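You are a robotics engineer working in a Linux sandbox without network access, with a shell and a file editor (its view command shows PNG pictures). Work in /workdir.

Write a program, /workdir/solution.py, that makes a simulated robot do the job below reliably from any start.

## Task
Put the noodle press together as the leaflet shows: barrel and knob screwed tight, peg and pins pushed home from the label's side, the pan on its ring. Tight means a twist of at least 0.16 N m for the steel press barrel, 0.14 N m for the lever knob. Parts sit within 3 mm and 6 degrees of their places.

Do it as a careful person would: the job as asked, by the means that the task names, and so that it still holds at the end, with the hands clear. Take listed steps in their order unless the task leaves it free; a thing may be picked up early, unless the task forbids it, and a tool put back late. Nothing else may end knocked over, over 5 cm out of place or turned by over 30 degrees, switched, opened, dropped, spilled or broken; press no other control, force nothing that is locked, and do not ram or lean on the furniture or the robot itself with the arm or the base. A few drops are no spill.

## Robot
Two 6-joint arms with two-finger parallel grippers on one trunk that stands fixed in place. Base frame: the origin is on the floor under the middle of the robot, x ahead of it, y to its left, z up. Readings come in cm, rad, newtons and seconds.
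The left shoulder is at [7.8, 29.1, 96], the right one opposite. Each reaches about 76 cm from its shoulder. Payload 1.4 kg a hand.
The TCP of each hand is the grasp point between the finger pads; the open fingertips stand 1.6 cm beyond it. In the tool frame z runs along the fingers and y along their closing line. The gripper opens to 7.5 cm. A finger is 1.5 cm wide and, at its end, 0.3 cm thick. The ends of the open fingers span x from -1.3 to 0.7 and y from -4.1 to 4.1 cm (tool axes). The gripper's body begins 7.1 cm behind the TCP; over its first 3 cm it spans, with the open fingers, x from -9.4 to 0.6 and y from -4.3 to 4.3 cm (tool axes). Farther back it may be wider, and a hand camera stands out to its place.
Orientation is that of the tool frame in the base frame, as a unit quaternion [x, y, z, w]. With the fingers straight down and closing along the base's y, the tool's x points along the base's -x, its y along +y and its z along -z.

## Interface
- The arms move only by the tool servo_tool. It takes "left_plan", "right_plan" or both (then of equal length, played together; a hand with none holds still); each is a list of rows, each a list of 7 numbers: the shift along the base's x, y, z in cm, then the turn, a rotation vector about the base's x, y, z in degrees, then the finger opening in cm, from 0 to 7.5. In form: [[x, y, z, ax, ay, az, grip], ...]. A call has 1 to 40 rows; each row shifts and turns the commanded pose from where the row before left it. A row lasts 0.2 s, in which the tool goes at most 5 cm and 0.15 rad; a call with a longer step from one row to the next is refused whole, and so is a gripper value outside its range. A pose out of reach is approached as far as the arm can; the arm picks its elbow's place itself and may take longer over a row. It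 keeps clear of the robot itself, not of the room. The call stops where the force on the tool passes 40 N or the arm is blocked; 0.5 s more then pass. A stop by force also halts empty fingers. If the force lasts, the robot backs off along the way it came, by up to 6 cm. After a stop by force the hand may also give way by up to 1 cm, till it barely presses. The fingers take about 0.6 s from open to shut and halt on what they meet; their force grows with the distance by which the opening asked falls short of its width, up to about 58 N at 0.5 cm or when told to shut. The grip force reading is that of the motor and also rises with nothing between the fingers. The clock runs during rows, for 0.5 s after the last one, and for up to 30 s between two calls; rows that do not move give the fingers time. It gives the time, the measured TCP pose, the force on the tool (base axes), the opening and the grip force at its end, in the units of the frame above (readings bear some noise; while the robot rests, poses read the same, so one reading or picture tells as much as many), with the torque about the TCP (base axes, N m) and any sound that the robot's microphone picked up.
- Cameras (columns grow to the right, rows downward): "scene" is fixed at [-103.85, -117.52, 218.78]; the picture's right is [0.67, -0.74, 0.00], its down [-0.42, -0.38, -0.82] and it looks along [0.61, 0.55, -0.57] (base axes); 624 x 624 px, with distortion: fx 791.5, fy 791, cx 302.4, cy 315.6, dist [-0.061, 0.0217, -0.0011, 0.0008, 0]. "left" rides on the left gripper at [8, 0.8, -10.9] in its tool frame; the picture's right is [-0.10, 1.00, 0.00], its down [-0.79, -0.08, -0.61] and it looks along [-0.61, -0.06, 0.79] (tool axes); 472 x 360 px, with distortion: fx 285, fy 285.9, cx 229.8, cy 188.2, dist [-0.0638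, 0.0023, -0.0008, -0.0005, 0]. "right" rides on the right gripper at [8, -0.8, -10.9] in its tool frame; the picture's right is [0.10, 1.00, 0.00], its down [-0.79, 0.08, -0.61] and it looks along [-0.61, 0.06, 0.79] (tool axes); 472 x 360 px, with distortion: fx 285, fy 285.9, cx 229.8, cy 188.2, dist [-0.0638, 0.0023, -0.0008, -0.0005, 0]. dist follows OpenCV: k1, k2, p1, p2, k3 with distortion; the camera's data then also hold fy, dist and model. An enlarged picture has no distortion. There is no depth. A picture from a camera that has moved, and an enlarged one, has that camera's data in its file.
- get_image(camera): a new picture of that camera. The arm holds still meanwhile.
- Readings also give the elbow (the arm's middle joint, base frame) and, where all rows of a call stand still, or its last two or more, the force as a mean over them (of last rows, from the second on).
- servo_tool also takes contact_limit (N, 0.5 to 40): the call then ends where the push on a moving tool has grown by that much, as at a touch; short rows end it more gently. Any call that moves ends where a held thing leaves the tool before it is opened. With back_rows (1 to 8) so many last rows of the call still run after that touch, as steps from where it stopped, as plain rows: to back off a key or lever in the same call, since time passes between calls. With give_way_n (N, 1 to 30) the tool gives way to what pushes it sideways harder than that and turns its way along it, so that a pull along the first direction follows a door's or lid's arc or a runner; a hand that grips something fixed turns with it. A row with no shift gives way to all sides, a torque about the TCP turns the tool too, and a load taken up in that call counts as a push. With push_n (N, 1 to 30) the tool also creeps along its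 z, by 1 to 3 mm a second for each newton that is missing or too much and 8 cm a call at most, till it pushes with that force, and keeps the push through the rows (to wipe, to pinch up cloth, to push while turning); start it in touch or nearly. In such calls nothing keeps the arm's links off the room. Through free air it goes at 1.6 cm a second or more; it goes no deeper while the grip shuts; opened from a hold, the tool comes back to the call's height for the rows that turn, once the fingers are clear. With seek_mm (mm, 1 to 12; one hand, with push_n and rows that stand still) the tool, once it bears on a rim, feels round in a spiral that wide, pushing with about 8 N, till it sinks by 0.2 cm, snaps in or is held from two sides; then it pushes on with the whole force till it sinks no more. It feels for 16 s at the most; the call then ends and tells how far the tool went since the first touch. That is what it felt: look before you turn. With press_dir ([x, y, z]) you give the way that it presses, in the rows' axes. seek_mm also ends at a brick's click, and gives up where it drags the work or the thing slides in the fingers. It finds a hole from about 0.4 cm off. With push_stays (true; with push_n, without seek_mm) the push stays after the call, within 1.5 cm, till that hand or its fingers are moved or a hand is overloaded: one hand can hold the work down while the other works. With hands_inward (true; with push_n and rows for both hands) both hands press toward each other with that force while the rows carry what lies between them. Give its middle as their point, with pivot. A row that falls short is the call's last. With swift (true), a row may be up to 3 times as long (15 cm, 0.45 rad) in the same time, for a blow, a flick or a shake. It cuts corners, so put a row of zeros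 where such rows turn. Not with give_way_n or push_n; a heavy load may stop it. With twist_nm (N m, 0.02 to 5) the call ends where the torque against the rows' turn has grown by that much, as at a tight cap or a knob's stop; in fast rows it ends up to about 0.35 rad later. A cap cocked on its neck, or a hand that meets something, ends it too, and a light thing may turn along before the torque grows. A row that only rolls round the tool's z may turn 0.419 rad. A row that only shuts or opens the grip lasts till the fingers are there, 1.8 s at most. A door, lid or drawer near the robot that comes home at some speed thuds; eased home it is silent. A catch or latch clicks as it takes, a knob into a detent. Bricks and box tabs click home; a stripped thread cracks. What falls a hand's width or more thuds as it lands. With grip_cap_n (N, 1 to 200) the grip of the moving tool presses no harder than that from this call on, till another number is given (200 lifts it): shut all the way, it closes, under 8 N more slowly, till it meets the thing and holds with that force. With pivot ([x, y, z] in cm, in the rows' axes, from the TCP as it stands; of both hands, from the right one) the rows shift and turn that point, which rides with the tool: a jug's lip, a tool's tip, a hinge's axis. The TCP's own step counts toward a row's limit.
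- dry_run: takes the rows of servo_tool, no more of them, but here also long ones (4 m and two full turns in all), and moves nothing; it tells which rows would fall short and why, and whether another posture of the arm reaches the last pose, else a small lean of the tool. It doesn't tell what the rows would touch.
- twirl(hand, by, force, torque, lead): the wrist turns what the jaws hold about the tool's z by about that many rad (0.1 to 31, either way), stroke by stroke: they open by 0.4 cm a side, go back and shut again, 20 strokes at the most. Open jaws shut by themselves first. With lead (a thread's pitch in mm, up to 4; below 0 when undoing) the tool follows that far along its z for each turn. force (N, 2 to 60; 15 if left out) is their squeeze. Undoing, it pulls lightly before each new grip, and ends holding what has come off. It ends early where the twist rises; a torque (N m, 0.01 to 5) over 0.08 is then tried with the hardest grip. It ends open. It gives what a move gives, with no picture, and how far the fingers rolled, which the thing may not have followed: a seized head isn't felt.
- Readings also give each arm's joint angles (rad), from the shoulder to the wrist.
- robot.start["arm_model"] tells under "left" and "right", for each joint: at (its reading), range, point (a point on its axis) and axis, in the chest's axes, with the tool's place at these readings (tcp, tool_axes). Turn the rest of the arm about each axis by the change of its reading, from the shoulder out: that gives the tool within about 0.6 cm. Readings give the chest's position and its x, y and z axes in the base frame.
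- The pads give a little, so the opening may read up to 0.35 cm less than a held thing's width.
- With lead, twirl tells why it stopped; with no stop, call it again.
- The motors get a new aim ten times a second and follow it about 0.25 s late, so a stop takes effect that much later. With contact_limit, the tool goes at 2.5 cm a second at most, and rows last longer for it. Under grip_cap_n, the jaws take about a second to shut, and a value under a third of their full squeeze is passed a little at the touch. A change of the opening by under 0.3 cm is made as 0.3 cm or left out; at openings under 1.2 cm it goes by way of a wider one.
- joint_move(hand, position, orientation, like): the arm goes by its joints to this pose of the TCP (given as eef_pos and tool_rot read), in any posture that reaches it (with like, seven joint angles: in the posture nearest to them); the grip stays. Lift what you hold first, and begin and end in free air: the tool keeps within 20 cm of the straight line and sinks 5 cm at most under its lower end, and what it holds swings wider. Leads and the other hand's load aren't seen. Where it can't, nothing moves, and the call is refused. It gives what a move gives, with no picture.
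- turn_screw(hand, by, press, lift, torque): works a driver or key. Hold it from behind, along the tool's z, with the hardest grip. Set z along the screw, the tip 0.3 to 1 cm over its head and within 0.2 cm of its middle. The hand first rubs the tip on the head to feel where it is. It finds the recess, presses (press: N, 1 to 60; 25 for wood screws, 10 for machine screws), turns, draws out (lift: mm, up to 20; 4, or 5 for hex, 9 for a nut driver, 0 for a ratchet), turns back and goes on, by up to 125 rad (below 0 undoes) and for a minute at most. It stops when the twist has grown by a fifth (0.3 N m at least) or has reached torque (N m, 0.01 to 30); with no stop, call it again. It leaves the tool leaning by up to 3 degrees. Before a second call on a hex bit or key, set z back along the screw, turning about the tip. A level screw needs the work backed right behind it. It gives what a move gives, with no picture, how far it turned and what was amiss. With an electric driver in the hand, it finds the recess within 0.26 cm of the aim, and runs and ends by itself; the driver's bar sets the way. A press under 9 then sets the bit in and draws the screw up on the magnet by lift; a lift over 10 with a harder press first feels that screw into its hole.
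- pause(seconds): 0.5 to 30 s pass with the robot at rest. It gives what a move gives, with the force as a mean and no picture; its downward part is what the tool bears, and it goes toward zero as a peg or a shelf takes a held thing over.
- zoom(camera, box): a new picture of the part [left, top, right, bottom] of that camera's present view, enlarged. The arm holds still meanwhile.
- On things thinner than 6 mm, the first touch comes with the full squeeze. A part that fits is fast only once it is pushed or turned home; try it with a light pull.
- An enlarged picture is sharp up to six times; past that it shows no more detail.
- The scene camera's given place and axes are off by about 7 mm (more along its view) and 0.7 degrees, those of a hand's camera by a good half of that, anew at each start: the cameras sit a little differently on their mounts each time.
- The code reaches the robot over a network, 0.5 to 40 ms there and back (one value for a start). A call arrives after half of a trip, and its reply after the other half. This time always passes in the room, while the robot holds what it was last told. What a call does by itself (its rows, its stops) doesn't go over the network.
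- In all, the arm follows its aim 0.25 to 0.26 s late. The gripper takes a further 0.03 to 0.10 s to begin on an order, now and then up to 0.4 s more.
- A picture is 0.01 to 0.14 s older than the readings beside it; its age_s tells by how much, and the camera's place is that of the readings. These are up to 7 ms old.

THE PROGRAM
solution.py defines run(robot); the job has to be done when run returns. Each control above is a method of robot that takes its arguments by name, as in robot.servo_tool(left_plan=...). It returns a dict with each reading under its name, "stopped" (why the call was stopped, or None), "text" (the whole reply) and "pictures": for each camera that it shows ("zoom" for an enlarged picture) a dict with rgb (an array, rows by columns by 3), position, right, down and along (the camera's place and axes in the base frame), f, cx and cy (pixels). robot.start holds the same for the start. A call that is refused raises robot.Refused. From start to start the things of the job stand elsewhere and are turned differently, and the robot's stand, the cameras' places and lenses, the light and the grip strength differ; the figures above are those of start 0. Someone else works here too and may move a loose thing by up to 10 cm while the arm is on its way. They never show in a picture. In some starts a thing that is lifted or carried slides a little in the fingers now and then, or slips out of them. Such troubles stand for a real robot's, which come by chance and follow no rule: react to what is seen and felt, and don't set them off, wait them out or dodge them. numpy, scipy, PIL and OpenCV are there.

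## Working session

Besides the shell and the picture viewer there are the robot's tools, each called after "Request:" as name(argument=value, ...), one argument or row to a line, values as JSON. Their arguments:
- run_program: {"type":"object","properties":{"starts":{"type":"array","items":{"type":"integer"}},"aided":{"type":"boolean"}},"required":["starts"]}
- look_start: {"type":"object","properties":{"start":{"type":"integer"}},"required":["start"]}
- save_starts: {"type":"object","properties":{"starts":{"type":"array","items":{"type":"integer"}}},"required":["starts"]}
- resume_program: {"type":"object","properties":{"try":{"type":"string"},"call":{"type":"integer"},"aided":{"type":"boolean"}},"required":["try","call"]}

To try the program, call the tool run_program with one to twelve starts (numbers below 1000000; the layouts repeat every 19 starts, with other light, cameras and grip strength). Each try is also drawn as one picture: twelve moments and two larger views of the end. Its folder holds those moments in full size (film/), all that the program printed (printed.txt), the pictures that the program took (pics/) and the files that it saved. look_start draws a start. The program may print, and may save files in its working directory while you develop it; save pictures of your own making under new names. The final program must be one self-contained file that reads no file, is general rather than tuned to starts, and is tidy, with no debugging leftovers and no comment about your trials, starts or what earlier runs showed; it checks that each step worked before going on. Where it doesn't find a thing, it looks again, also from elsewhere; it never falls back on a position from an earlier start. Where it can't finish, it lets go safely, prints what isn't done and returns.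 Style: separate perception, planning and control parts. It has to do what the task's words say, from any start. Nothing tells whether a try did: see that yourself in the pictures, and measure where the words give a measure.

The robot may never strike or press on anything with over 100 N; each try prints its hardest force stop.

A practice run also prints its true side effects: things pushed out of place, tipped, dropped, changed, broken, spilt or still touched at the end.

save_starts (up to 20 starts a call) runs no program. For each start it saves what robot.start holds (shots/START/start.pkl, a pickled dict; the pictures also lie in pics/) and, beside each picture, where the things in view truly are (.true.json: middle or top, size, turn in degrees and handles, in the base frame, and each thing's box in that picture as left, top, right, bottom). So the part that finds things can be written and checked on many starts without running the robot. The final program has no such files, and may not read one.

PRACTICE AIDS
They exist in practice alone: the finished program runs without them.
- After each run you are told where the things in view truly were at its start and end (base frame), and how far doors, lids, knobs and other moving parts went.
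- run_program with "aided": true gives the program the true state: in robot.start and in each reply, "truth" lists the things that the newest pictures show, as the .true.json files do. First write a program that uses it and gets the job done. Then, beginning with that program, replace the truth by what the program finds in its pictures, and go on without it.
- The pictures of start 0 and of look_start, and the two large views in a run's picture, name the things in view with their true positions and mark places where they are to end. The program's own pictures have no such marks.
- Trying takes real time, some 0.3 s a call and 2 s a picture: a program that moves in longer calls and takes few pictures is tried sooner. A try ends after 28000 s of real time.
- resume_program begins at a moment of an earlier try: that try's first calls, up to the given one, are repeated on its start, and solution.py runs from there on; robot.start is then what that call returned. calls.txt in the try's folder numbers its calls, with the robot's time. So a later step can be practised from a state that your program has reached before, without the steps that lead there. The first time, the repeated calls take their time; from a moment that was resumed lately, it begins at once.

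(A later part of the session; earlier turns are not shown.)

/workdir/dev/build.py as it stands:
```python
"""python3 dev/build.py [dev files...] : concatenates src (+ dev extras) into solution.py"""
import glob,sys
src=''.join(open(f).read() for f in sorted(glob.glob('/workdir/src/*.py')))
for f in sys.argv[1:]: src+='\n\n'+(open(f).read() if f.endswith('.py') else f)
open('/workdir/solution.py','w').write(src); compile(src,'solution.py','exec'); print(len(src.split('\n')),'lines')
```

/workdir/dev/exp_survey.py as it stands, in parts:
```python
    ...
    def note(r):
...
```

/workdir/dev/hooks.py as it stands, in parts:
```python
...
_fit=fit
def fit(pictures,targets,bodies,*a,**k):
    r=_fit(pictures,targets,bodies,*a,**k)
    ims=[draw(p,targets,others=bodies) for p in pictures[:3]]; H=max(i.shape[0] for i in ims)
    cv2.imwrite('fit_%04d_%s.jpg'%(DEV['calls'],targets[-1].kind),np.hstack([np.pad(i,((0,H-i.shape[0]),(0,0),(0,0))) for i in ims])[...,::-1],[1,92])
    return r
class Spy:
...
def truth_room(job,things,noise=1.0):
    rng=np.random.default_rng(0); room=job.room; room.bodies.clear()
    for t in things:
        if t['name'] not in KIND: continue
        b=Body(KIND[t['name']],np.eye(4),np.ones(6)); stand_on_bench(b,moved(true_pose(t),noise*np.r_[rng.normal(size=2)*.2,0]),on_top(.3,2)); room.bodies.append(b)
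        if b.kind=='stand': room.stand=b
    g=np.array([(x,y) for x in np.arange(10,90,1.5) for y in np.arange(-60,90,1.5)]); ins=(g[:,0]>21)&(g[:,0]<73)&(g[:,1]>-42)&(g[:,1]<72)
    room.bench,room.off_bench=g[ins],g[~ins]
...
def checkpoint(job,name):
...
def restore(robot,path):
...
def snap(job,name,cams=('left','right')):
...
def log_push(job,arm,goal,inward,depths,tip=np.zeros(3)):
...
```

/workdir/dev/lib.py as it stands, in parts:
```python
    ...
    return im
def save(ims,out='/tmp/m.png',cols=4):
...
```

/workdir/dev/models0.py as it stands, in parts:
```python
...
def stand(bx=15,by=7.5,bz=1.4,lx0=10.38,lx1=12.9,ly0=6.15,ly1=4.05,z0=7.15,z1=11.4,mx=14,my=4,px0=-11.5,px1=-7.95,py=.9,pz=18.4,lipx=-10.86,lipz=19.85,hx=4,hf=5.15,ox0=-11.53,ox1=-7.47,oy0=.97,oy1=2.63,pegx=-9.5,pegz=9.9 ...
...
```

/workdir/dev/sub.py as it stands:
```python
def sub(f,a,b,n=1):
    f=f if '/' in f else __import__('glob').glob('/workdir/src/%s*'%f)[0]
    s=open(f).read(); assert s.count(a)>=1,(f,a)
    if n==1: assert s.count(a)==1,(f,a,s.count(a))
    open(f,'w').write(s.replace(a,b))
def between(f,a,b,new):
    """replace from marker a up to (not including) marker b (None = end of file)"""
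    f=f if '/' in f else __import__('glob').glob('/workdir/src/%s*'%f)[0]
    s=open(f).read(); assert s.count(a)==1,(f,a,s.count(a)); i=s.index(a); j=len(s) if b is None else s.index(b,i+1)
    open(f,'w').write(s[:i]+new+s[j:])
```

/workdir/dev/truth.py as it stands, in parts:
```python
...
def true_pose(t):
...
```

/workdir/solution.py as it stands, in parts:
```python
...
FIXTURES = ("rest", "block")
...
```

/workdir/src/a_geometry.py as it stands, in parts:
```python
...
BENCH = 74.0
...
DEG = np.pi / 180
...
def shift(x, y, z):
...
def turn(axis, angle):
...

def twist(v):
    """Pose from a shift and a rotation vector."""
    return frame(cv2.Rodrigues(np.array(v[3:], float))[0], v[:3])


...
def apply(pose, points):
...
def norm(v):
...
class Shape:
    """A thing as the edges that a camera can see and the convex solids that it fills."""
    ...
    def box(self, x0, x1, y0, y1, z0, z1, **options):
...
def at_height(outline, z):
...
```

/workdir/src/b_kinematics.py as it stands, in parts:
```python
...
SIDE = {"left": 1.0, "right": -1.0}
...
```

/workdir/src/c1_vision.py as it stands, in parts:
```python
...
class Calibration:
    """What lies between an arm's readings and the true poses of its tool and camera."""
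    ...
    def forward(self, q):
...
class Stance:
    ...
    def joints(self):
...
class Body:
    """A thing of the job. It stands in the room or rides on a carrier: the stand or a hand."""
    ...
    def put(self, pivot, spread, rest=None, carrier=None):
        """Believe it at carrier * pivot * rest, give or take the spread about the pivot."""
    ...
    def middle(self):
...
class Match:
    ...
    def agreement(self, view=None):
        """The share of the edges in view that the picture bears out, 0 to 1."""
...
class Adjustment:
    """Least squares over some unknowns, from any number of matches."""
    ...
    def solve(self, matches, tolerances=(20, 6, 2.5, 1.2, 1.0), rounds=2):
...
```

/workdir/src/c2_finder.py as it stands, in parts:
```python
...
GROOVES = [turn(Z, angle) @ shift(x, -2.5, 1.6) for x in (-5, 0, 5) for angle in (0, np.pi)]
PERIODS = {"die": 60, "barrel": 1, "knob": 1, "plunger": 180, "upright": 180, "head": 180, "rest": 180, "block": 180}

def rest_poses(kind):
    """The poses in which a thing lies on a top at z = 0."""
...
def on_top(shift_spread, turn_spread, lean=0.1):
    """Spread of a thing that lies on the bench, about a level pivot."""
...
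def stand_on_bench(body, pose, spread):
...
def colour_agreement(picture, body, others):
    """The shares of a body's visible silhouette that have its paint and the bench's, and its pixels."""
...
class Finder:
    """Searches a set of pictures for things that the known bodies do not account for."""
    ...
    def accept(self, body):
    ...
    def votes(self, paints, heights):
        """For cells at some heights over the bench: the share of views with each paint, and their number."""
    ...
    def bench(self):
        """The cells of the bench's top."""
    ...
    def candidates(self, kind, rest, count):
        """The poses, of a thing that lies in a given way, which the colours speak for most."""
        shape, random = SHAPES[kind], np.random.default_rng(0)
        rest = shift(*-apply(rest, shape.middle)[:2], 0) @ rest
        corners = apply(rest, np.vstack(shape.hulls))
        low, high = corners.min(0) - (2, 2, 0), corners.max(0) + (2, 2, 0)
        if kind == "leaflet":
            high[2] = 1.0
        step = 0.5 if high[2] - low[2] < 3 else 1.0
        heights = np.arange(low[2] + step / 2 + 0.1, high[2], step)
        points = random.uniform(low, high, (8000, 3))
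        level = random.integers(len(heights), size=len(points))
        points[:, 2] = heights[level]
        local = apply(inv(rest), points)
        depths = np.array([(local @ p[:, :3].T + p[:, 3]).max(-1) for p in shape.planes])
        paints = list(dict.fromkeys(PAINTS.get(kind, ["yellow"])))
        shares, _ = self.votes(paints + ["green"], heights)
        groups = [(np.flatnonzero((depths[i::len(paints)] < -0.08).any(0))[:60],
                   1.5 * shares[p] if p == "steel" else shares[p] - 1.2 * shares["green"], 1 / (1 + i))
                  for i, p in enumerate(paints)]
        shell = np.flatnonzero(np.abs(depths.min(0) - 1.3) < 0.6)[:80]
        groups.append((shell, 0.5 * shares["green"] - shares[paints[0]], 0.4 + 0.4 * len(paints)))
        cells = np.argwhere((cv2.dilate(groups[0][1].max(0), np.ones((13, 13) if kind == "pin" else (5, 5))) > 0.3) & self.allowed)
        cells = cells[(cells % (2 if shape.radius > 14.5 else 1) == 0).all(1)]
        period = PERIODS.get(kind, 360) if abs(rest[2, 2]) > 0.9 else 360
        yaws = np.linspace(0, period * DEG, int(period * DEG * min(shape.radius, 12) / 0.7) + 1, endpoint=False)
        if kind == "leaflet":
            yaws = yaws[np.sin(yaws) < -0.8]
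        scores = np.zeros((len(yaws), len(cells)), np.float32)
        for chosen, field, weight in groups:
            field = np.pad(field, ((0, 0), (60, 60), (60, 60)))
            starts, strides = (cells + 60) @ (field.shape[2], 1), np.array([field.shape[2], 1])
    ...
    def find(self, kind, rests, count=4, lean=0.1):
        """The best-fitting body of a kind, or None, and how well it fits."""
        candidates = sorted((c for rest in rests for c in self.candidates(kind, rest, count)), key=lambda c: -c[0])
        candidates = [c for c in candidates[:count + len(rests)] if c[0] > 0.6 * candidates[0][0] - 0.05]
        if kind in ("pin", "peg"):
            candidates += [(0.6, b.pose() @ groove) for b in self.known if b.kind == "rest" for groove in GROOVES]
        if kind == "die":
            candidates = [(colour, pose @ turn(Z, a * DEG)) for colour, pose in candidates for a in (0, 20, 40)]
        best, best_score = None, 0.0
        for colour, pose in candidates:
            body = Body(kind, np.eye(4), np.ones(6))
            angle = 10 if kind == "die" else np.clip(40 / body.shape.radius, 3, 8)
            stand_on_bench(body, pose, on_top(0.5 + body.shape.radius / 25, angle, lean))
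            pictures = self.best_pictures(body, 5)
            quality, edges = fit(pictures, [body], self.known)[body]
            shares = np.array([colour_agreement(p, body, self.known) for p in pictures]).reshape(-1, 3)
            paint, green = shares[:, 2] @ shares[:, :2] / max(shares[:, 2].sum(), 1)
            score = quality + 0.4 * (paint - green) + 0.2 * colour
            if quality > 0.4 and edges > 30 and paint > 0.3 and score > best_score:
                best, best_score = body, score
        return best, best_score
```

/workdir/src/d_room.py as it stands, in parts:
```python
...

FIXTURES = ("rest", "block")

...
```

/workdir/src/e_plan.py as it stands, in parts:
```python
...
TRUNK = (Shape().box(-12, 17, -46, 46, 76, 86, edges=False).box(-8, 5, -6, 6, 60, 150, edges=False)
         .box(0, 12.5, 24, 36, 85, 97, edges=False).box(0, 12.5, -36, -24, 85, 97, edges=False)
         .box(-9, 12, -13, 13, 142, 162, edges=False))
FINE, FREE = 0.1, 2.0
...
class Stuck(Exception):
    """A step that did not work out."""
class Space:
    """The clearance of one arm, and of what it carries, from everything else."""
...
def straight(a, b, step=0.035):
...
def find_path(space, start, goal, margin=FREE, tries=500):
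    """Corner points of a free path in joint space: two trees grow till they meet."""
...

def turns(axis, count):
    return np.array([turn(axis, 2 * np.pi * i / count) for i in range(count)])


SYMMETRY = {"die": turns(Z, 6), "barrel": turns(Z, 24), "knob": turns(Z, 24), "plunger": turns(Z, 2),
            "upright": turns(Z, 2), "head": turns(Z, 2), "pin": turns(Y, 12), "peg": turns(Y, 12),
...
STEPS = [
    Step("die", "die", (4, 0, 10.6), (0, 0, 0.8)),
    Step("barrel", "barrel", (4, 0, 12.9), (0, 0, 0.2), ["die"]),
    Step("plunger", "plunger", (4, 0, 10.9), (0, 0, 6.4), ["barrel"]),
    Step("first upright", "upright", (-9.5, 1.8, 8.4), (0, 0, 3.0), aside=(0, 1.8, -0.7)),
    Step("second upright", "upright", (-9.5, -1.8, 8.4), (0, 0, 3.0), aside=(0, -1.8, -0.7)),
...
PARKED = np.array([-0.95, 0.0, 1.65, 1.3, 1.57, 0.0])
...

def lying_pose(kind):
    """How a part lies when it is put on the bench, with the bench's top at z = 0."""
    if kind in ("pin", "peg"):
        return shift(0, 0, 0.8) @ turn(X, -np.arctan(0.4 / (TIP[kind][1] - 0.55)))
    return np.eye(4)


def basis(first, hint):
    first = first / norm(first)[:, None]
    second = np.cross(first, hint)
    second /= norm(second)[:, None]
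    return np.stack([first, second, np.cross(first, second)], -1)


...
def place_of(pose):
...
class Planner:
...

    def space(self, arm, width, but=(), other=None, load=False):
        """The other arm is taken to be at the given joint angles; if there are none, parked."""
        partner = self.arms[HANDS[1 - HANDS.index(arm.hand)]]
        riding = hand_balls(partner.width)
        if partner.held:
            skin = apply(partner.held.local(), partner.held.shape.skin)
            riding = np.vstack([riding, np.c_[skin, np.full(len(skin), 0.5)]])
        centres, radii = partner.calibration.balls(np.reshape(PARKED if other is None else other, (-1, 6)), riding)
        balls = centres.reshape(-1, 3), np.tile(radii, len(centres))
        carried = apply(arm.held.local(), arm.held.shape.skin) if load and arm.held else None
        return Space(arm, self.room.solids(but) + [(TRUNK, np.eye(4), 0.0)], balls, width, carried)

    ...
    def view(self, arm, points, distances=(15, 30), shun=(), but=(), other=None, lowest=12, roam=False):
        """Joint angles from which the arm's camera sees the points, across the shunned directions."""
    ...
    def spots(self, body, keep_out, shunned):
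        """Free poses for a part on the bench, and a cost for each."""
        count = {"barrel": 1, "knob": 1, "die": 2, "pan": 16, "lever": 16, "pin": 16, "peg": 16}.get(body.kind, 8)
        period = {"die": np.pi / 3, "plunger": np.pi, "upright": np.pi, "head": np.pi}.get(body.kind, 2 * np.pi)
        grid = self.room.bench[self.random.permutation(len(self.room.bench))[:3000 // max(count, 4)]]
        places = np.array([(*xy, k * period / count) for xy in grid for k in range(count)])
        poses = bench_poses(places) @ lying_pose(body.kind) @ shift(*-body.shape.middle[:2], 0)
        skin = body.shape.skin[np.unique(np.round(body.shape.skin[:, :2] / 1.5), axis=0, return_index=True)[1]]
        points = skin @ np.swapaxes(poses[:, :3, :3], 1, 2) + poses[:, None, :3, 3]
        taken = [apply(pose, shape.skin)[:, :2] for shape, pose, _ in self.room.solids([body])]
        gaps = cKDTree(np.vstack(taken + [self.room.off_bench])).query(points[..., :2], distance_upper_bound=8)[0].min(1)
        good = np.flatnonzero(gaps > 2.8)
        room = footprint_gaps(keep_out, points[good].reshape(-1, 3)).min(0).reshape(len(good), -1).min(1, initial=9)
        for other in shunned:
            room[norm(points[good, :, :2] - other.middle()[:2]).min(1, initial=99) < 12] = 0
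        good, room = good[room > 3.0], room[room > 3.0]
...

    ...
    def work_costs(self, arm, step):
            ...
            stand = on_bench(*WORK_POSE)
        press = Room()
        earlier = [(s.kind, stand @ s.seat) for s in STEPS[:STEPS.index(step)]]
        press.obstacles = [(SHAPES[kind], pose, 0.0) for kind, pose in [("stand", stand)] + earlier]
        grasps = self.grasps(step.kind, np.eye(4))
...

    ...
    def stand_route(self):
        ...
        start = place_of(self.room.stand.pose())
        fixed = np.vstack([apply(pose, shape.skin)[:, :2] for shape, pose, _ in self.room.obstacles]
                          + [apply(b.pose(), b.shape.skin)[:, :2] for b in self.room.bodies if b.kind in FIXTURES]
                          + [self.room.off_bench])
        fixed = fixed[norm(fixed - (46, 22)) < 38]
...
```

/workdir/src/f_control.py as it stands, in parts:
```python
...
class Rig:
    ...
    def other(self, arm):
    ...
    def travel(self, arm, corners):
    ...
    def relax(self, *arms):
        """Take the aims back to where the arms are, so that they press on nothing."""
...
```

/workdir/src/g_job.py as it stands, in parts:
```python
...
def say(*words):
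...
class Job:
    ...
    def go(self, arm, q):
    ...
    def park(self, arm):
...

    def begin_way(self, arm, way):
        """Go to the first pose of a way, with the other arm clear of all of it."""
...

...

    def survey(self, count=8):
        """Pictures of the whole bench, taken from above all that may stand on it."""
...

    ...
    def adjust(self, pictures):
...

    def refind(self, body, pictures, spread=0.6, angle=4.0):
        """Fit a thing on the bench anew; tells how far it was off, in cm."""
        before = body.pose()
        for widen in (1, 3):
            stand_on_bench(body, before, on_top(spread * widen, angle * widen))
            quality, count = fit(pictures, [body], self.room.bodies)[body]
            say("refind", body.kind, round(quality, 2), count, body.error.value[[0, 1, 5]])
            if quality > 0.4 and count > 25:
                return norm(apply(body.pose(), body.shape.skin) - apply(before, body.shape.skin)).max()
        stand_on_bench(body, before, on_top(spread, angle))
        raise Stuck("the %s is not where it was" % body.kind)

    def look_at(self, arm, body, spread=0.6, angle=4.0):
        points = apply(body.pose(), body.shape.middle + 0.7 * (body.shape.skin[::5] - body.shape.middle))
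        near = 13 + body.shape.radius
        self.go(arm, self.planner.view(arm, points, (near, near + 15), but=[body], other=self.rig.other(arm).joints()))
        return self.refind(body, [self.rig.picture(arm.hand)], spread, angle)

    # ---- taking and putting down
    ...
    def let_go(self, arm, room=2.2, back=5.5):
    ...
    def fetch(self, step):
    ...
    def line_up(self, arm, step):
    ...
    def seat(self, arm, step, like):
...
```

```bash
cd /workdir && cat >> src/c2_finder.py <<'EOF'


def rough_stand(pictures):
    """The stand by its colour alone, which needs no calibration; its two ends are not told apart."""
    found = Finder(pictures, []).candidates("stand", np.eye(4), 1)
    if not found:
        raise Stuck("the stand is not in sight")
    return Body("stand", found[0][1], on_top(2.0, 6.0))


def calibrate(pictures, stand):
    """Fit the arms, their cameras and the stand to pictures of it; tells how well each one agrees."""
    unknowns = [stand.error] + [u for p in pictures for u in p.unknowns]
    for unknown in unknowns:
        unknown.value[:] = 0
    adjustment, matches = Adjustment(unknowns), []
    for picture in pictures:
        match = adjustment.match(picture, stand, [], 1.5 if matches else 1.0)
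        if match.quality > 0.4:
            matches.append(match)
            adjustment.solve(matches, rounds=1)
    pose, options = stand.pose(), []
    for end in (0, np.pi):
        stand.put(pose @ turn(Z, end), on_top(2.0, 6.0))
        options.append((sum(adjustment.match(p, stand, [], 2.0).quality for p in pictures), end))
    stand.put(pose @ turn(Z, max(options)[1]), on_top(2.0, 6.0))
    return adjust(pictures, [stand], [m.picture for m in matches])
EOF
cat > /tmp/c1.py <<'EOF'
exec(open('/workdir/dev/lib.py').read()); exec(open('/workdir/dev/hooks.py').read())
import sys; fit=_fit
def calibrate(pictures, stand):
    unknowns = [stand.error] + [u for p in pictures for u in p.unknowns]
    for unknown in unknowns:
        unknown.value[:] = 0
    adjustment, matches = Adjustment(unknowns), []
    log=[]
    for picture in pictures:
        match = adjustment.match(picture, stand, [], 1.5 if matches else 1.0); log.append(match.quality)
        if match.quality > 0.4:
            matches.append(match)
            adjustment.solve(matches, rounds=1)
    print('  ',np.round(log,2))
    ends=[]
    for rest in (np.eye(4),turn(Z,np.pi)):
        stand.rest=rest; ends.append([adjustment.match(p, stand, [], 2.0) for p in pictures])
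    sc=[sum(m.quality for m in e)/len(e) for e in ends]; k=int(sc[1]>sc[0]); print('   flip',np.round(sc,3))
    stand.rest=turn(Z,np.pi*k); matches=ends[k]
    adjustment.solve([m for m in matches if m.quality>.4])
    matches=[adjustment.match(p, stand, [], 2.0) for p in pictures]
    adjustment.solve([m for m in matches if m.quality>.4])
    return np.array([m.agreement() if m.count else 0 for m in matches])
for s in map(int,sys.argv[1:]):
    job=restore(None,glob.glob(f'/workdir/runs/*_start{s}/ck_survey.pkl')[0]); P=job.pictures
    for a in job.arms.values(): a.calibration.footing.spread=Calibration('left').footing.spread
    for p in P: p._paints=None
    tr=[place_of(true_pose(t)) for t in job.truth if t['name']=='noodle press stand']
    t=time.time(); a=rough_stand(P[:18]); b=rough_stand(P[18:]); print(s,tr,place_of(a.pose()),place_of(b.pose()),'%.1fs'%(time.time()-t))
    q=calibrate(P[18:],b); print('  ',q.round(2),place_of(b.pose()),'%.1fs'%(time.time()-t),flush=True)
EOF
(python3 /tmp/c1.py 19 20 21 22 23 24 > /tmp/o1 &  python3 /tmp/c1.py 25 26 27 28 29 30 > /tmp/o2; wait; cat /tmp/o1 /tmp/o2)
```

```text
19 [array([52.9 , 15.2 , -1.52])] [55.   16.   -1.45] [55.    6.    1.57] 3.1s
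   [0.45 0.52 0.29 0.55 0.24 0.35 0.35 0.49 0.39 0.48 0.5  0.39]
   flip [0.41 0.35]
   [0.47 0.47 0.05 0.55 0.02 0.05 0.33 0.47 0.06 0.44 0.49 0.43] [51.9   8.34  1.61] 5.6s
20 [array([54.1 , 26.9 ,  1.64]), array([62.4 , 29.  ,  1.64])] [54.   29.   -1.22] [62.   28.    1.69] 3.3s
   [0.22 0.61 0.7  0.69 0.6  0.7  0.74 0.72 0.68 0.73 0.74 0.67]
   flip [0.65 0.49]
   [0.13 0.6  0.7  0.69 0.6  0.7  0.73 0.72 0.69 0.73 0.74 0.67] [62.49 29.25  1.65] 6.3s
21 [array([55.  , 10.3 ,  1.34])] [57.   10.    1.51] [55.   9.  -1.8] 3.3s
   [0.48 0.47 0.55 0.55 0.44 0.53 0.34 0.43 0.5  0.6  0.39 0.46]
   flip [0.5  0.68]
   [0.7  0.67 0.72 0.69 0.66 0.71 0.67 0.71 0.7  0.71 0.58 0.65] [55.72 10.62  1.35] 5.3s
22 [array([55.5 , 28.  , -1.57])] [57.   29.   -1.45] [55.   26.    1.57] 3.5s
   [0.47 0.52 0.55 0.43 0.47 0.55 0.56 0.52 0.44 0.42 0.46 0.44]
   flip [0.48 0.63]
   [0.63 0.71 0.71 0.69 0.65 0.7  0.52 0.63 0.62 0.58 0.6  0.6 ] [55.71 27.85 -1.57] 5.6s
23 [array([49.9 ,  6.5 ,  2.04])] [50.    6.    2.09] [49.    7.    1.98] 3.6s
   [0.7  0.58 0.62 0.66 0.64 0.64 0.7  0.67 0.71 0.73 0.66 0.72]
   flip [0.68 0.5 ]
   [0.69 0.65 0.62 0.66 0.64 0.64 0.7  0.67 0.71 0.73 0.66 0.72] [50.3   6.42  2.05] 5.5s
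24 [array([58.1 , 21.  ,  1.52])] [59.   22.    1.51] [59.   20.    1.57] 3.5s
   [0.56 0.63 0.68 0.51 0.58 0.67 0.74 0.7  0.65 0.7  0.72 0.68]
   flip [0.65 0.46]
   [0.55 0.63 0.68 0.51 0.58 0.66 0.75 0.69 0.64 0.7  0.72 0.68] [57.99 21.55  1.54] 5.7s
25 [array([52.  , 23.8 , -1.64])] [53.   23.   -1.63] [53.   22.    1.57] 3.3s
   [0.37 0.44 0.54 0.41 0.39 0.5  0.57 0.52 0.46 0.42 0.46 0.41]
   flip [0.47 0.58]
   [0.59 0.64 0.7  0.64 0.68 0.67 0.6  0.51 0.54 0.44 0.53 0.48] [51.13 24.58 -1.65] 6.0s
26 [array([54.3 , 26.  , -1.59])] [55.   27.   -1.57] [56.   25.    1.51] 3.4s
   [0.51 0.55 0.54 0.54 0.55 0.5  0.56 0.39 0.43 0.51 0.51 0.44]
   flip [0.5  0.63]
   [0.66 0.68 0.72 0.63 0.68 0.71 0.56 0.69 0.49 0.66 0.53 0.46] [54.43 26.27 -1.59] 6.7s
27 [array([53.6 , 27.5 , -1.12])] [55.   28.    2.21] [54.   28.    1.86] 3.6s
   [0.42 0.52 0.36 0.43 0.29 0.35 0.55 0.39 0.52 0.43 0.6  0.48]
   flip [0.47 0.6 ]
   [0.53 0.68 0.4  0.38 0.45 0.38 0.72 0.67 0.69 0.68 0.74 0.67] [53.8  26.86 -1.12] 5.8s
28 [array([54.4 , 28.2 , -1.59])] [53.   29.   -1.63] [54.   25.    1.51] 3.6s
   [0.41 0.51 0.57 0.44 0.45 0.55 0.62 0.48 0.54 0.47 0.54 0.4 ]
   flip [0.51 0.69]
   [0.67 0.72 0.72 0.74 0.65 0.72 0.7  0.67 0.69 0.68 0.68 0.55] [55.45 27.82 -1.59] 6.0s
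29 [array([53.1 , 27.5 ,  1.57])] [53.   26.    1.51] [52.   26.    1.63] 3.6s
   [0.66 0.67 0.67 0.65 0.6  0.67 0.7  0.64 0.68 0.7  0.67 0.73]
   flip [0.67 0.48]
   [0.66 0.66 0.67 0.65 0.6  0.66 0.7  0.64 0.68 0.7  0.66 0.73] [52.35 27.61  1.57] 5.2s
30 [array([45.  , 14.5 , -1.59])] [46.   12.    1.63] [46.   13.   -1.69] 3.6s
   [0.68 0.67 0.67 0.62 0.69 0.66 0.68 0.69 0.71 0.69 0.66 0.58]
   flip [0.67 0.5 ]
   [0.67 0.67 0.66 0.61 0.69 0.66 0.68 0.69 0.71 0.69 0.66 0.58] [44.64 14.3  -1.59] 5.3s
```

```bash
cd /workdir && cat > /tmp/e1.py <<'EOF'
exec(open('/workdir/dev/sub.py').read())
between('c2','def rough_stand',None,'''def rough_stands(pictures):
    """Poses of the stand by its colour alone, which needs no calibration, and each one end for end."""
    return [pose @ end for _, pose in Finder(pictures, []).candidates("stand", np.eye(4), 1) for end in turns(Z, 2)]


def adjust(pictures, bodies, inflate=2.0):
    """Fit bodies, arms and cameras to the pictures; gives the matches, picture by picture."""
    adjustment = Adjustment([b.error for b in bodies] + [u for p in pictures for u in p.unknowns])
    matches = []
    for picture in pictures:
        match = adjustment.match(picture, bodies[0], bodies, 1.5 if matches else 1.0)
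        if match.quality > 0.45:
            matches.append(match)
            adjustment.solve(matches, rounds=1)
    for widen in (3.0, 2.0):
        matches = [adjustment.match(p, b, bodies, widen) for p in pictures for b in bodies]
        adjustment.solve([m for m in matches if m.quality > 0.45])
    return matches


def calibrate(pictures, guesses):
    """Calibrate the arms and cameras on pictures of the stand; gives the stand and each picture's agreement."""
    unknowns, tries = [u for p in pictures for u in p.unknowns], []
    for first, guess in itertools.product((0, 2), guesses):
        for unknown in unknowns:
            unknown.value = 0 * unknown.value
        stand = Body("stand", guess, on_top(2.0, 6.0))
        matches = adjust(pictures[first:] + pictures[:first], [stand])
        agreement = np.array([m.agreement() if m.count else 0.0 for m in matches])
        tries.append((agreement.mean(), stand, agreement, [u.value for u in unknowns]))
        if agreement.min() > 0.55:
            break
    _, stand, agreement, values = max(tries, key=lambda t: t[0])
    for unknown, value in zip(unknowns, values):
        unknown.value = value
    return stand, agreement
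''')
sub('e','''def turns(axis, count):
    return np.array([turn(axis, 2 * np.pi * i / count) for i in range(count)])


''','')
sub('a','''def twist(v):''','''def turns(axis, count):
    return np.array([turn(axis, 2 * np.pi * i / count) for i in range(count)])


def twist(v):''')
EOF
python3 /tmp/e1.py
cat > /tmp/c1.py <<'EOF'
exec(open('/workdir/dev/lib.py').read()); exec(open('/workdir/dev/hooks.py').read())
import sys; fit=_fit
for s in map(int,sys.argv[1:]):
    job=restore(None,glob.glob(f'/workdir/runs/*_start{s}/ck_survey.pkl')[0]); P=job.pictures
    for a in job.arms.values(): a.calibration.footing.spread=Calibration('left').footing.spread
    for p in P: p._paints=None
    tr=[place_of(true_pose(t)) for t in job.truth if t['name']=='noodle press stand']
    t=time.time(); G=rough_stands(P)+rough_stands(P[18:]); print(s,tr,place_of(G[0]),'%.1fs'%(time.time()-t))
    b,q=calibrate(P[18:],G); print('  ',q.round(2),place_of(b.pose()),'%.1fs'%(time.time()-t),flush=True)
EOF
(python3 /tmp/c1.py 19 20 21 22 23 24 > /tmp/o1 &  python3 /tmp/c1.py 25 26 27 28 29 30 > /tmp/o2; wait; cat /tmp/o1 /tmp/o2)
```

```text
19 [array([52.9 , 15.2 , -1.52])] [55.    6.    1.51] 3.3s
   [0.   0.54 0.02 0.02 0.11 0.45 0.03 0.47 0.48 0.46 0.47 0.48] [52.2   7.56  1.61] 18.9s
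20 [array([54.1 , 26.9 ,  1.64]), array([62.4 , 29.  ,  1.64])] [67.   27.   -2.68] 3.7s
   [0.13 0.6  0.7  0.69 0.6  0.7  0.73 0.72 0.69 0.73 0.74 0.67] [62.49 29.25  1.65] 24.6s
21 [array([55.  , 10.3 ,  1.34])] [55.   9.   1.4] 4.3s
   [0.7  0.66 0.72 0.69 0.66 0.71 0.67 0.71 0.7  0.71 0.58 0.65] [55.71 10.66  1.35] 5.9s
22 [array([55.5 , 28.  , -1.57])] [55.   26.    1.57] 3.0s
   [0.63 0.72 0.71 0.69 0.64 0.7  0.62 0.63 0.62 0.58 0.6  0.6 ] [55.71 27.87 -1.57] 5.6s
23 [array([49.9 ,  6.5 ,  2.04])] [49.    7.    2.04] 3.4s
   [0.69 0.65 0.62 0.66 0.64 0.64 0.7  0.67 0.71 0.73 0.66 0.72] [50.3   6.45  2.05] 4.8s
24 [array([58.1 , 21.  ,  1.52])] [59.   21.    1.51] 2.6s
   [0.68 0.51 0.58 0.66 0.75 0.69 0.64 0.69 0.72 0.68 0.55 0.63] [57.99 21.55  1.54] 8.6s
25 [array([52.  , 23.8 , -1.64])] [53.   22.    1.51] 3.5s
   [0.59 0.64 0.7  0.64 0.67 0.67 0.69 0.69 0.72 0.68 0.65 0.65] [51.08 23.59 -1.65] 7.9s
26 [array([54.3 , 26.  , -1.59])] [55.   27.   -1.57] 5.2s
   [0.66 0.67 0.72 0.63 0.68 0.71 0.72 0.7  0.72 0.66 0.7  0.68] [54.3  26.19 -1.59] 8.9s
27 [array([53.6 , 27.5 , -1.12])] [52.   27.    1.92] 4.0s
   [0.76 0.69 0.76 0.74 0.67 0.74 0.72 0.67 0.69 0.68 0.74 0.67] [53.73 27.31 -1.13] 9.0s
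28 [array([54.4 , 28.2 , -1.59])] [54.   27.   -1.69] 4.4s
   [0.67 0.72 0.72 0.74 0.65 0.72 0.7  0.67 0.69 0.69 0.68 0.55] [55.45 27.82 -1.59] 23.1s
29 [array([53.1 , 27.5 ,  1.57])] [53.   27.    1.69] 2.9s
   [0.66 0.66 0.67 0.65 0.6  0.66 0.7  0.64 0.68 0.7  0.66 0.73] [52.41 27.69  1.58] 4.3s
30 [array([45.  , 14.5 , -1.59])] [45.   13.    1.51] 3.1s
   [0.67 0.67 0.66 0.61 0.68 0.66 0.68 0.69 0.71 0.69 0.66 0.58] [44.53 14.34 -1.59] 6.1s
```

```bash
cd /workdir && cat > /tmp/c2.py <<'EOF'
exec(open('/workdir/dev/lib.py').read()); exec(open('/workdir/dev/hooks.py').read())
import sys; fit=_fit
ims=[]
for s in map(int,sys.argv[1:]):
    job=restore(None,glob.glob(f'/workdir/runs/*_start{s}/ck_survey.pkl')[0]); P=job.pictures
    for p in P: p._paints=None
    F=Finder(P,[]); print([(round(c,2),place_of(p)) for c,p in F.candidates('stand',np.eye(4),3)])
    sh,v=F.votes(['brown','green','yellow'],[1,6,10])
    for i in range(3): ims.append(cv2.resize((255*np.dstack([sh['brown'][i],sh['green'][i],sh['yellow'][i]])).astype(np.uint8)[:,80:260],None,fx=2,fy=2))
save(ims,cols=3)
EOF
python3 /tmp/c2.py 19 28
```

```text
[(0.37, array([55.  ,  6.  ,  1.51])), (0.34, array([55.  , 16.  , -1.45])), (0.31, array([55.  , 15.  ,  1.57]))]
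[(0.42, array([54.  , 27.  , -1.69])), (0.4, array([54.  , 25.  ,  1.51])), (0.28, array([54.  , 34.  , -1.63]))]
```

View /tmp/m.png

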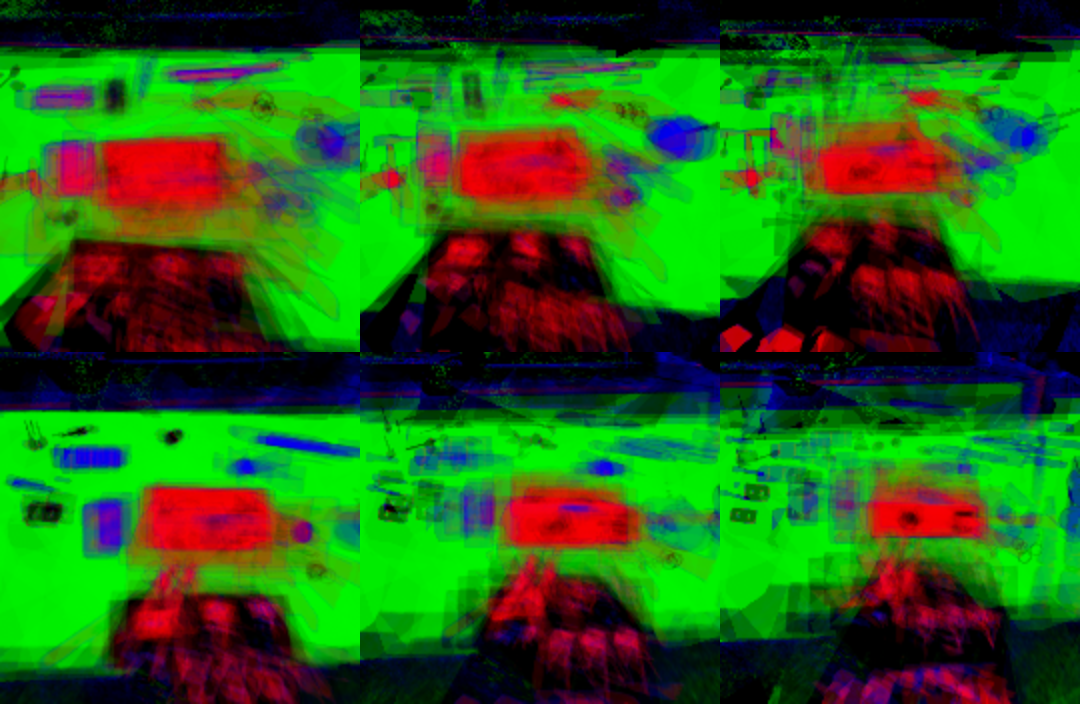

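```bash
cd /workdir && cat > /tmp/e1.py <<'EOF'
exec(open('/workdir/dev/sub.py').read())
sub('c2','''        if kind == "leaflet":
            high[2] = 1.0
''','''        large = kind in ("stand", "leaflet")
        high[2], samples = (1.0, 200) if large else (high[2], 70)
''')
sub('c2','any(0))[:60]','any(0))[:samples]')
sub('c2','< 0.6)[:80]','< 0.6)[:samples]')
sub('c2','(2 if shape.radius > 14.5 else 1)','(2 if large else 1)')
sub('c2','"head": 180, "rest": 180, "block": 180}','"head": 180, "rest": 180, "block": 180,\n           "stand": 180}')
sub('c2','np.eye(4), 1) for end','np.eye(4), 2) for end')
sub('c2','if agreement.min() > 0.55:','if agreement.min() > 0.48 and agreement.mean() > 0.62:')
EOF
python3 /tmp/e1.py; sed -i 's/G=rough_stands(P)+rough_stands(P\[18:\]); print(s,tr,place_of(G\[0\])/G=rough_stands(P[18:]); print(s,tr,place_of(rough_stands(P[:18])[0]),place_of(G[0]),place_of(G[2])/' /tmp/c1.py
(python3 /tmp/c1.py 19 20 21 22 23 24 > /tmp/o1 &  python3 /tmp/c1.py 25 26 27 28 29 30 > /tmp/o2; wait; cat /tmp/o1 /tmp/o2)
```

```text
19 [array([52.9 , 15.2 , -1.52])] [55.   16.    1.51] [54.   18.    1.63] [55.    2.    1.63] 2.0s
   [0.68 0.7  0.63 0.64 0.67 0.66 0.69 0.61 0.65 0.54 0.61 0.55] [52.01 15.55 -1.52] 11.2s
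20 [array([54.1 , 26.9 ,  1.64]), array([62.4 , 29.  ,  1.64])] [53.   27.    1.63] [62.   28.    1.63] [70. 20.  0.] 2.9s
   [0.13 0.6  0.7  0.69 0.6  0.7  0.73 0.72 0.68 0.73 0.73 0.67] [62.5  29.21  1.65] 18.2s
21 [array([55.  , 10.3 ,  1.34])] [54.  11.   1.4] [54.   9.   1.4] [56.   16.    1.22] 2.7s
   [0.7  0.66 0.72 0.69 0.66 0.71 0.67 0.71 0.7  0.71 0.58 0.65] [55.62 10.67  1.35] 3.9s
22 [array([55.5 , 28.  , -1.57])] [55.   27.    1.57] [55.   27.    1.57] [55.   35.    1.57] 2.6s
   [0.63 0.71 0.71 0.69 0.64 0.7  0.62 0.63 0.62 0.58 0.6  0.6 ] [55.67 27.97 -1.57] 4.5s
23 [array([49.9 ,  6.5 ,  2.04])] [49.    6.    2.04] [49.    7.    2.04] [52.    1.    2.04] 3.0s
   [0.69 0.65 0.62 0.66 0.64 0.64 0.7  0.67 0.71 0.73 0.66 0.72] [50.3   6.45  2.05] 3.8s
24 [array([58.1 , 21.  ,  1.52])] [60.   22.    1.63] [58.   19.    1.57] [58.   26.    1.57] 2.1s
   [0.55 0.63 0.68 0.51 0.58 0.66 0.75 0.69 0.64 0.69 0.72 0.68] [57.91 21.47  1.54] 2.9s
25 [array([52.  , 23.8 , -1.64])] [53.   25.    1.57] [52.   25.    1.51] [53.   32.    1.51] 2.1s
   [0.59 0.64 0.7  0.64 0.67 0.67 0.69 0.69 0.72 0.68 0.65 0.65] [50.88 23.89 -1.64] 7.6s
26 [array([54.3 , 26.  , -1.59])] [55.   26.    1.57] [55.   27.    1.51] [55.   34.    1.51] 3.4s
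   [0.66 0.67 0.72 0.63 0.68 0.71 0.72 0.7  0.72 0.66 0.69 0.68] [54.32 26.15 -1.59] 6.8s
27 [array([53.6 , 27.5 , -1.12])] [54.   29.    2.27] [54.   30.    2.15] [52.   37.    1.75] 3.6s
   [0.76 0.69 0.76 0.74 0.67 0.74 0.72 0.67 0.69 0.68 0.74 0.67] [53.78 27.65 -1.12] 10.1s
28 [array([54.4 , 28.2 , -1.59])] [53.   28.    1.51] [53.   27.    1.57] [54.   34.    1.51] 3.1s
   [0.67 0.72 0.72 0.74 0.65 0.72 0.7  0.67 0.69 0.69 0.68 0.55] [55.24 28.09 -1.59] 6.7s
29 [array([53.1 , 27.5 ,  1.57])] [53.  28.   1.4] [52.   27.    1.63] [52.   34.    1.57] 2.5s
   [0.66 0.66 0.67 0.65 0.6  0.66 0.7  0.64 0.68 0.7  0.67 0.73] [52.31 27.7   1.58] 3.9s
30 [array([45.  , 14.5 , -1.59])] [46.   14.    1.57] [45.   15.    1.51] [45.   22.    1.51] 2.8s
   [0.67 0.67 0.66 0.61 0.69 0.66 0.68 0.69 0.71 0.69 0.66 0.58] [44.5  14.48 -1.59] 5.4s
```

```bash
cd /workdir && cat > /tmp/e1.py <<'EOF'
exec(open('/workdir/dev/sub.py').read())
between('d','FIXTURES =',None,'''FIXTURES = ("leaflet", "block", "rest")
INVENTORY = ("leaflet", "pan", "lever", "block", "rest", "upright", "upright", "plunger", "head", "die", "knob",
             "peg", "pin", "pin", "barrel")

# The space that things may fill as long as their places are not known.
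UNSEEN = (Shape().box(0, 100, -100, 100, 60, 95.5, edges=False).box(64, 100, -100, 100, 60, 103, edges=False)
          .box(74, 100, -100, 100, 60, 180, edges=False))
WALL = Shape().box(0, 30, -120, 120, 60, 200, edges=False)
REACH_AREA = np.array([(x, y) for x in np.arange(15, 80, 2.5) for y in np.arange(-60, 86, 2.5)])


class Room:
    """The things whose places are known, and the kinds of those that are missing."""

    def __init__(self):
        self.bodies, self.seated, self.stand = [], {}, None
        self.missing, self.last_seen = list(INVENTORY), []
        self.obstacles, self.top = [], True
        self.bench = self.off_bench = np.zeros((0, 2))

    def loose(self):
        return [b for b in self.bodies if b.carrier is None and b is not self.stand and b.kind not in FIXTURES]

    def solids(self, but=()):
        """Shapes, poses and extra berths of all that stands still."""
        found = list(self.obstacles)
        for body in self.bodies:
            if body not in but and (body.carrier is None or body.carrier is self.stand):
                free = body.carrier is None and body is not self.stand
                found.append((body.shape, body.pose(), free * (0.6 if body.kind == "upright" else 0.2)))
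        return found

    def map_bench(self, top):
        """Take over the cells of the bench's top; a wall may stand behind its far edge."""
        cells = np.argwhere(np.ones(CELLS, bool)[::3, ::3]) * 3
        inside, rim = (cv2.morphologyEx(top.astype(np.uint8), op, np.ones((7, 7)))[tuple(cells.T)] > 0
                       for op in (cv2.MORPH_ERODE, cv2.MORPH_GRADIENT))
        self.top, self.bench, self.off_bench = top, CORNER + CELL * cells[inside], CORNER + CELL * cells[rim]
        self.obstacles = [(WALL, shift(self.bench[:, 0].max(), 0, 0), 0.0)]

    def lose(self, body):
        self.last_seen.append(body.middle())
        self.missing.append(body.kind)
        if body is not self.stand:
            self.bodies.remove(body)

    def check(self, pictures):
        """Give up the belief in things on the bench whose places show the bare bench."""
        for body in [b for b in self.bodies if b.carrier is None and b.kind not in self.missing]:
            shares = np.array([colour_agreement(p, body, self.bodies) for p in pictures])
            if shares[:, 2].sum() > 150 and shares[:, 2] @ (shares[:, 1] - shares[:, 0]) > 0.15 * shares[:, 2].sum():
                self.lose(body)

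    def seek(self, pictures, upset):
        """Look for the missing things in the pictures; upset things may lie on any side."""
        if "stand" in self.missing:
            others = [b for b in self.bodies if b.carrier is None and b is not self.stand]
            found, _ = Finder(pictures, others, self.top).find("stand", [np.eye(4)], 3)
            if found is None:
                return
            stand_on_bench(self.stand, found.pose(), on_top(0.3, 2))
            self.missing.remove("stand")
        finder = Finder(pictures, self.bodies, self.top)
        for kind in sorted(self.missing, key=INVENTORY.index):
            found, _ = finder.find(kind, rest_poses(kind)[:None if upset else 1], lean=2.0 if upset else 0.1)
            if found is not None:
                finder.accept(found)
                self.bodies.append(found)
                self.missing.remove(kind)
        if not self.missing:
            self.last_seen = []
''')
sub('c2','''        best, best_score = None, 0.0
''','''        if kind == "stand":
            candidates = [(colour, pose @ end) for colour, pose in candidates for end in turns(Z, 2)]
        best, best_score = None, 0.0
''')
sub('e','''        return Space(arm, self.room.solids(but) + [(TRUNK, np.eye(4), 0.0)], balls, width, carried)''',
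'''        unknown = [(UNSEEN, np.eye(4), 0.0)] if self.room.missing else []
        return Space(arm, self.room.solids(but) + [(TRUNK, np.eye(4), 0.0)] + unknown, balls, width, carried)''')
sub('e','''        press = Room()
''','''        press = Room()
        press.missing = []
''')
sub('e','''        fixed = np.vstack([apply(pose, shape.skin)[:, :2] for shape, pose, _ in self.room.obstacles]
                          + [apply(b.pose(), b.shape.skin)[:, :2] for b in self.room.bodies if b.kind in FIXTURES]
''','''        fixed = np.vstack([apply(b.pose(), b.shape.skin)[:, :2] for b in self.room.bodies if b.kind in FIXTURES]
''')
sub('e','''        taken = [apply(pose, shape.skin)[:, :2] for shape, pose, _ in self.room.solids([body])]
''','''        taken = [apply(b.pose(), b.shape.skin)[:, :2] for b in self.room.bodies if b is not body]
''')
between('e','def lying_pose','def basis','')
sub('e','lying_pose(body.kind)','rest_poses(body.kind)[0]')

between('g','    def survey(self','    def refind','''    def survey(self, count, area=REACH_AREA):
        """Pictures of an area of the bench, taken from above all that may stand on it."""
        pictures = []
        for arm in self.arms.values():
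            points = area[SIDE[arm.hand] * (area[:, 1] - 14) > -10 - 20 * (len(area) < 500)]
            if len(points) and not arm.held:
                self.park(self.rig.other(arm))
                arm.grip = 0.0
                for q in self.planner.survey(arm, at_height(points[::len(points) // 250 + 1], BENCH), count):
                    self.go(arm, q)
                    pictures.append(self.rig.picture(arm.hand))
        return pictures

    def study_stand(self, pose, count=6):
        """Pictures of the stand from many postures of each arm."""
        pictures = []
        for arm in list(self.arms.values())[::-1]:
            self.park(self.rig.other(arm))
            shun = []
            for along in np.resize([-5.0, 0.0, 5.0], count):
                self.go(arm, self.planner.view(arm, apply(pose, [(along, 0, 10)]), (22, 45), shun[-2:], lowest=25, roam=True))
                pictures.append(self.rig.picture(arm.hand))
                shun.append(pictures[-1].pose()[:3, 2])
        return pictures

    def take_stock(self):
        """Calibrate the arms on the stand, then find the bench and all things on it."""
        room = self.room
        for _ in range(3):
            overview = self.survey(9)
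            guesses = rough_stands(overview)
            if not guesses:
                continue
            closer = self.study_stand(guesses[0])
            stand, agreement = calibrate(closer, rough_stands(closer) + guesses)
            say("calibrated", agreement)
            if agreement.min() > 0.4 and agreement.mean() > 0.58:
                break
        else:
            raise Stuck("the stand can't be made out")
        if any(m.count > 100 and m.quality < 0.3 for m in adjust(closer + overview, [stand])):
            say("survey anew")
            overview = self.survey(9)
        pictures = closer + overview
        room.stand, room.bodies = stand, [stand]
        room.map_bench(Finder(pictures, [stand]).bench())
        room.seek(pictures, upset=False)
        adjust(pictures, room.bodies)

    def search(self):
        """Look for missing things: first around their last places, then all over the bench."""
        room = self.room
        for count in (3, 4, 9, 9):
            if not room.missing:
                return
            say("search", room.missing, count)
            for arm in self.arms.values():
                self.rise(arm)
            area = REACH_AREA
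            if room.last_seen and count < 9:
                area = area[norm(area[:, None] - np.array(room.last_seen)[:, :2]).min(1) < 5 * count]
            pictures = self.survey(count, area)
            room.check(pictures)
            room.seek(pictures, upset=True)
            say("found", [(b.kind, place_of(b.pose()), b.pose()[2, 2].round(2)) for b in room.bodies[-2:]])
        if room.missing:
            raise Stuck("can't find the " + " and the ".join(room.missing))

''')
between('g','    def refind','    def look_at','''    def refind(self, body, pictures, spread=0.6, angle=4.0):
        """Fit a thing on the bench anew; tells how far it was off, in cm."""
        before = body.pose()
        for widen in (1, 3):
            stand_on_bench(body, before, on_top(spread * widen, angle * widen))
            quality, count = fit(pictures, [body], self.room.bodies)[body]
            say("refind", body.kind, round(quality, 2), count, body.error.value[[0, 1, 5]])
            if quality > 0.45 and count > 25:
                break
        else:
            stand_on_bench(body, before, on_top(spread, angle))
            self.room.lose(body)
        self.room.check(pictures)
        if self.room.missing:
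            raise Stuck("the %s is not where it was" % self.room.missing[0])
        return norm(apply(body.pose(), body.shape.skin) - apply(before, body.shape.skin)).max()

''')
sub('g','''    def begin_way(''','''    def rise(self, arm):
        """Bring the hand above all that may stand on the bench, by the way that it has most room on."""
        tool, lid = arm.tool(), Space(arm, [(UNSEEN, np.eye(4), 0.0)], None, arm.width)
        if lid.gaps(arm.joints()) > 1.0:
            return
        known = self.planner.space(arm, arm.width, other=self.rig.other(arm).joints(), load=True, unseen=False)
        q = arm.joints() + self.planner.random.normal(size=(3000, 6)) * (0.15, 0.4, 0.4, 0.5, 0.3, 0.3)
        q = q[known.room(q) > 0.1]
        q = q[np.minimum(lid.gaps(q), known.gaps(q)) > 1.5]
        costs = norm((arm.calibration.forward(q) - tool)[:, :2, 3]) + 4 * norm(q - arm.joints())
        for goal in q[np.argsort(costs)[:40]]:
            gaps = known.gaps(straight(arm.joints(), goal))
            if gaps.min() > min(gaps[0] - 0.1, FREE):
                return self.rig.travel(arm, [arm.joints(), goal])
        self.rig.travel(arm, find_path(known, arm.joints(), q[costs.argmin()] if len(q) else PARKED))

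    def begin_way(''')
sub('e','other=None, load=False):','other=None, load=False, unseen=True):')
sub('e','if self.room.missing else []','if self.room.missing and unseen else []')
open('/workdir/src/g_job.py','a').write('''
    # ---- the whole job

    def recover(self):
        """Press on nothing any more, and notice what has left the fingers."""
        self.rig.relax(*self.arms.values())
        for arm in self.arms.values():
            if arm.held and arm.width < arm.held_width - 0.6:
                self.room.lose(arm.held)
                arm.held = None

    def persist(self, action, *arguments, tries=6):
        for attempt in range(tries):
            try:
                self.search()
                return action(*arguments)
            except (Stuck, self.rig.robot.Refused) as trouble:
                say("TROUBLE", trouble)
                if attempt == tries - 1:
                    raise
                self.recover()
''')
sub('/workdir/dev/hooks.py',"rng=np.random.default_rng(0); room=job.room; room.bodies.clear()","rng=np.random.default_rng(0); room=job.room; room.bodies.clear(); room.missing=[]")
sub('/workdir/dev/hooks.py','''def fit(pictures,targets,bodies,*a,**k):
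    r=_fit(pictures,targets,bodies,*a,**k)
''','''def fit(pictures,targets,bodies,*a,**k):
    r=_fit(pictures,targets,bodies,*a,**k)
    if not pictures or __import__('sys')._getframe(1).f_code.co_name=='find': return r
''')
EOF
python3 /tmp/e1.py
cat > dev/exp1.py <<'EOF'
def first(job,step,depths):
    arm=next((a for a in job.arms.values() if a.held),None) or job.fetch(step); goal,inward,like=job.line_up(arm,step); job.x=arm,goal,inward,like
    if depths is None: return
    log_push(job,arm,goal,inward,depths); snap(job,'in')
    job.seat(arm,step,like); job.let_go(arm,0.9,4.0); snap(job,'out')
def run(robot):
    robot=Spy(robot); job=Job(robot)
    try:
        job.take_stock()
        for h,a in job.arms.items(): c=a.calibration; say(h,c.offsets.value/DEG,c.footing.value[:3],c.footing.value[3:]/DEG,c.mount.value[:3],c.mount.value[3:]/DEG)
        say([(b.kind,place_of(b.pose()).round(2)) for b in job.room.bodies],job.room.missing)
        checkpoint(job,'cal')
        job.persist(job.place_stand); checkpoint(job,'stand')
        job.persist(first,job,STEPS[0],[-.8,-.4,0,.4,.8]); checkpoint(job,'die')
        job.persist(first,job,STEPS[1],None); checkpoint(job,'barrel')
        arm,goal,inward,like=job.x
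        log_push(job,arm,goal,inward,[-.2,.2,.6,1.0]); snap(job,'in'); checkpoint(job,'barrel on')
        r=robot.twirl(hand=arm.hand,by=12,force=20,torque=0.25,lead=2); print(r['text']); job.rig.note(r); snap(job,'twirled')
    except Exception: traceback.print_exc(file=__import__('sys').stdout)
EOF
python3 dev/build.py dev/hooks.py dev/exp1.py; cat /tmp/f1.py
```

```text
2279 lines
exec(open('/workdir/dev/lib.py').read()); exec(open('/workdir/dev/hooks.py').read()); exec(open('/workdir/dev/fake.py').read())
import sys
_say=say
def say(*w):
    if w[0] in('relay','route','fetch','line up'): _say(*w,'t=%.1f'%(time.time()-DEV['t0']))
for s in map(int,sys.argv[1:]):
    robot,job=fake_job(s); print('==',s)
    try:
        job.place_stand()
        for step in STEPS: job.insert(job.fetch(step),step)
    except Stuck as e: print('STUCK',e,traceback.extract_tb(e.__traceback__)[-3:][0].name)
    print(robot.calls,robot.pics,robot.time)
```

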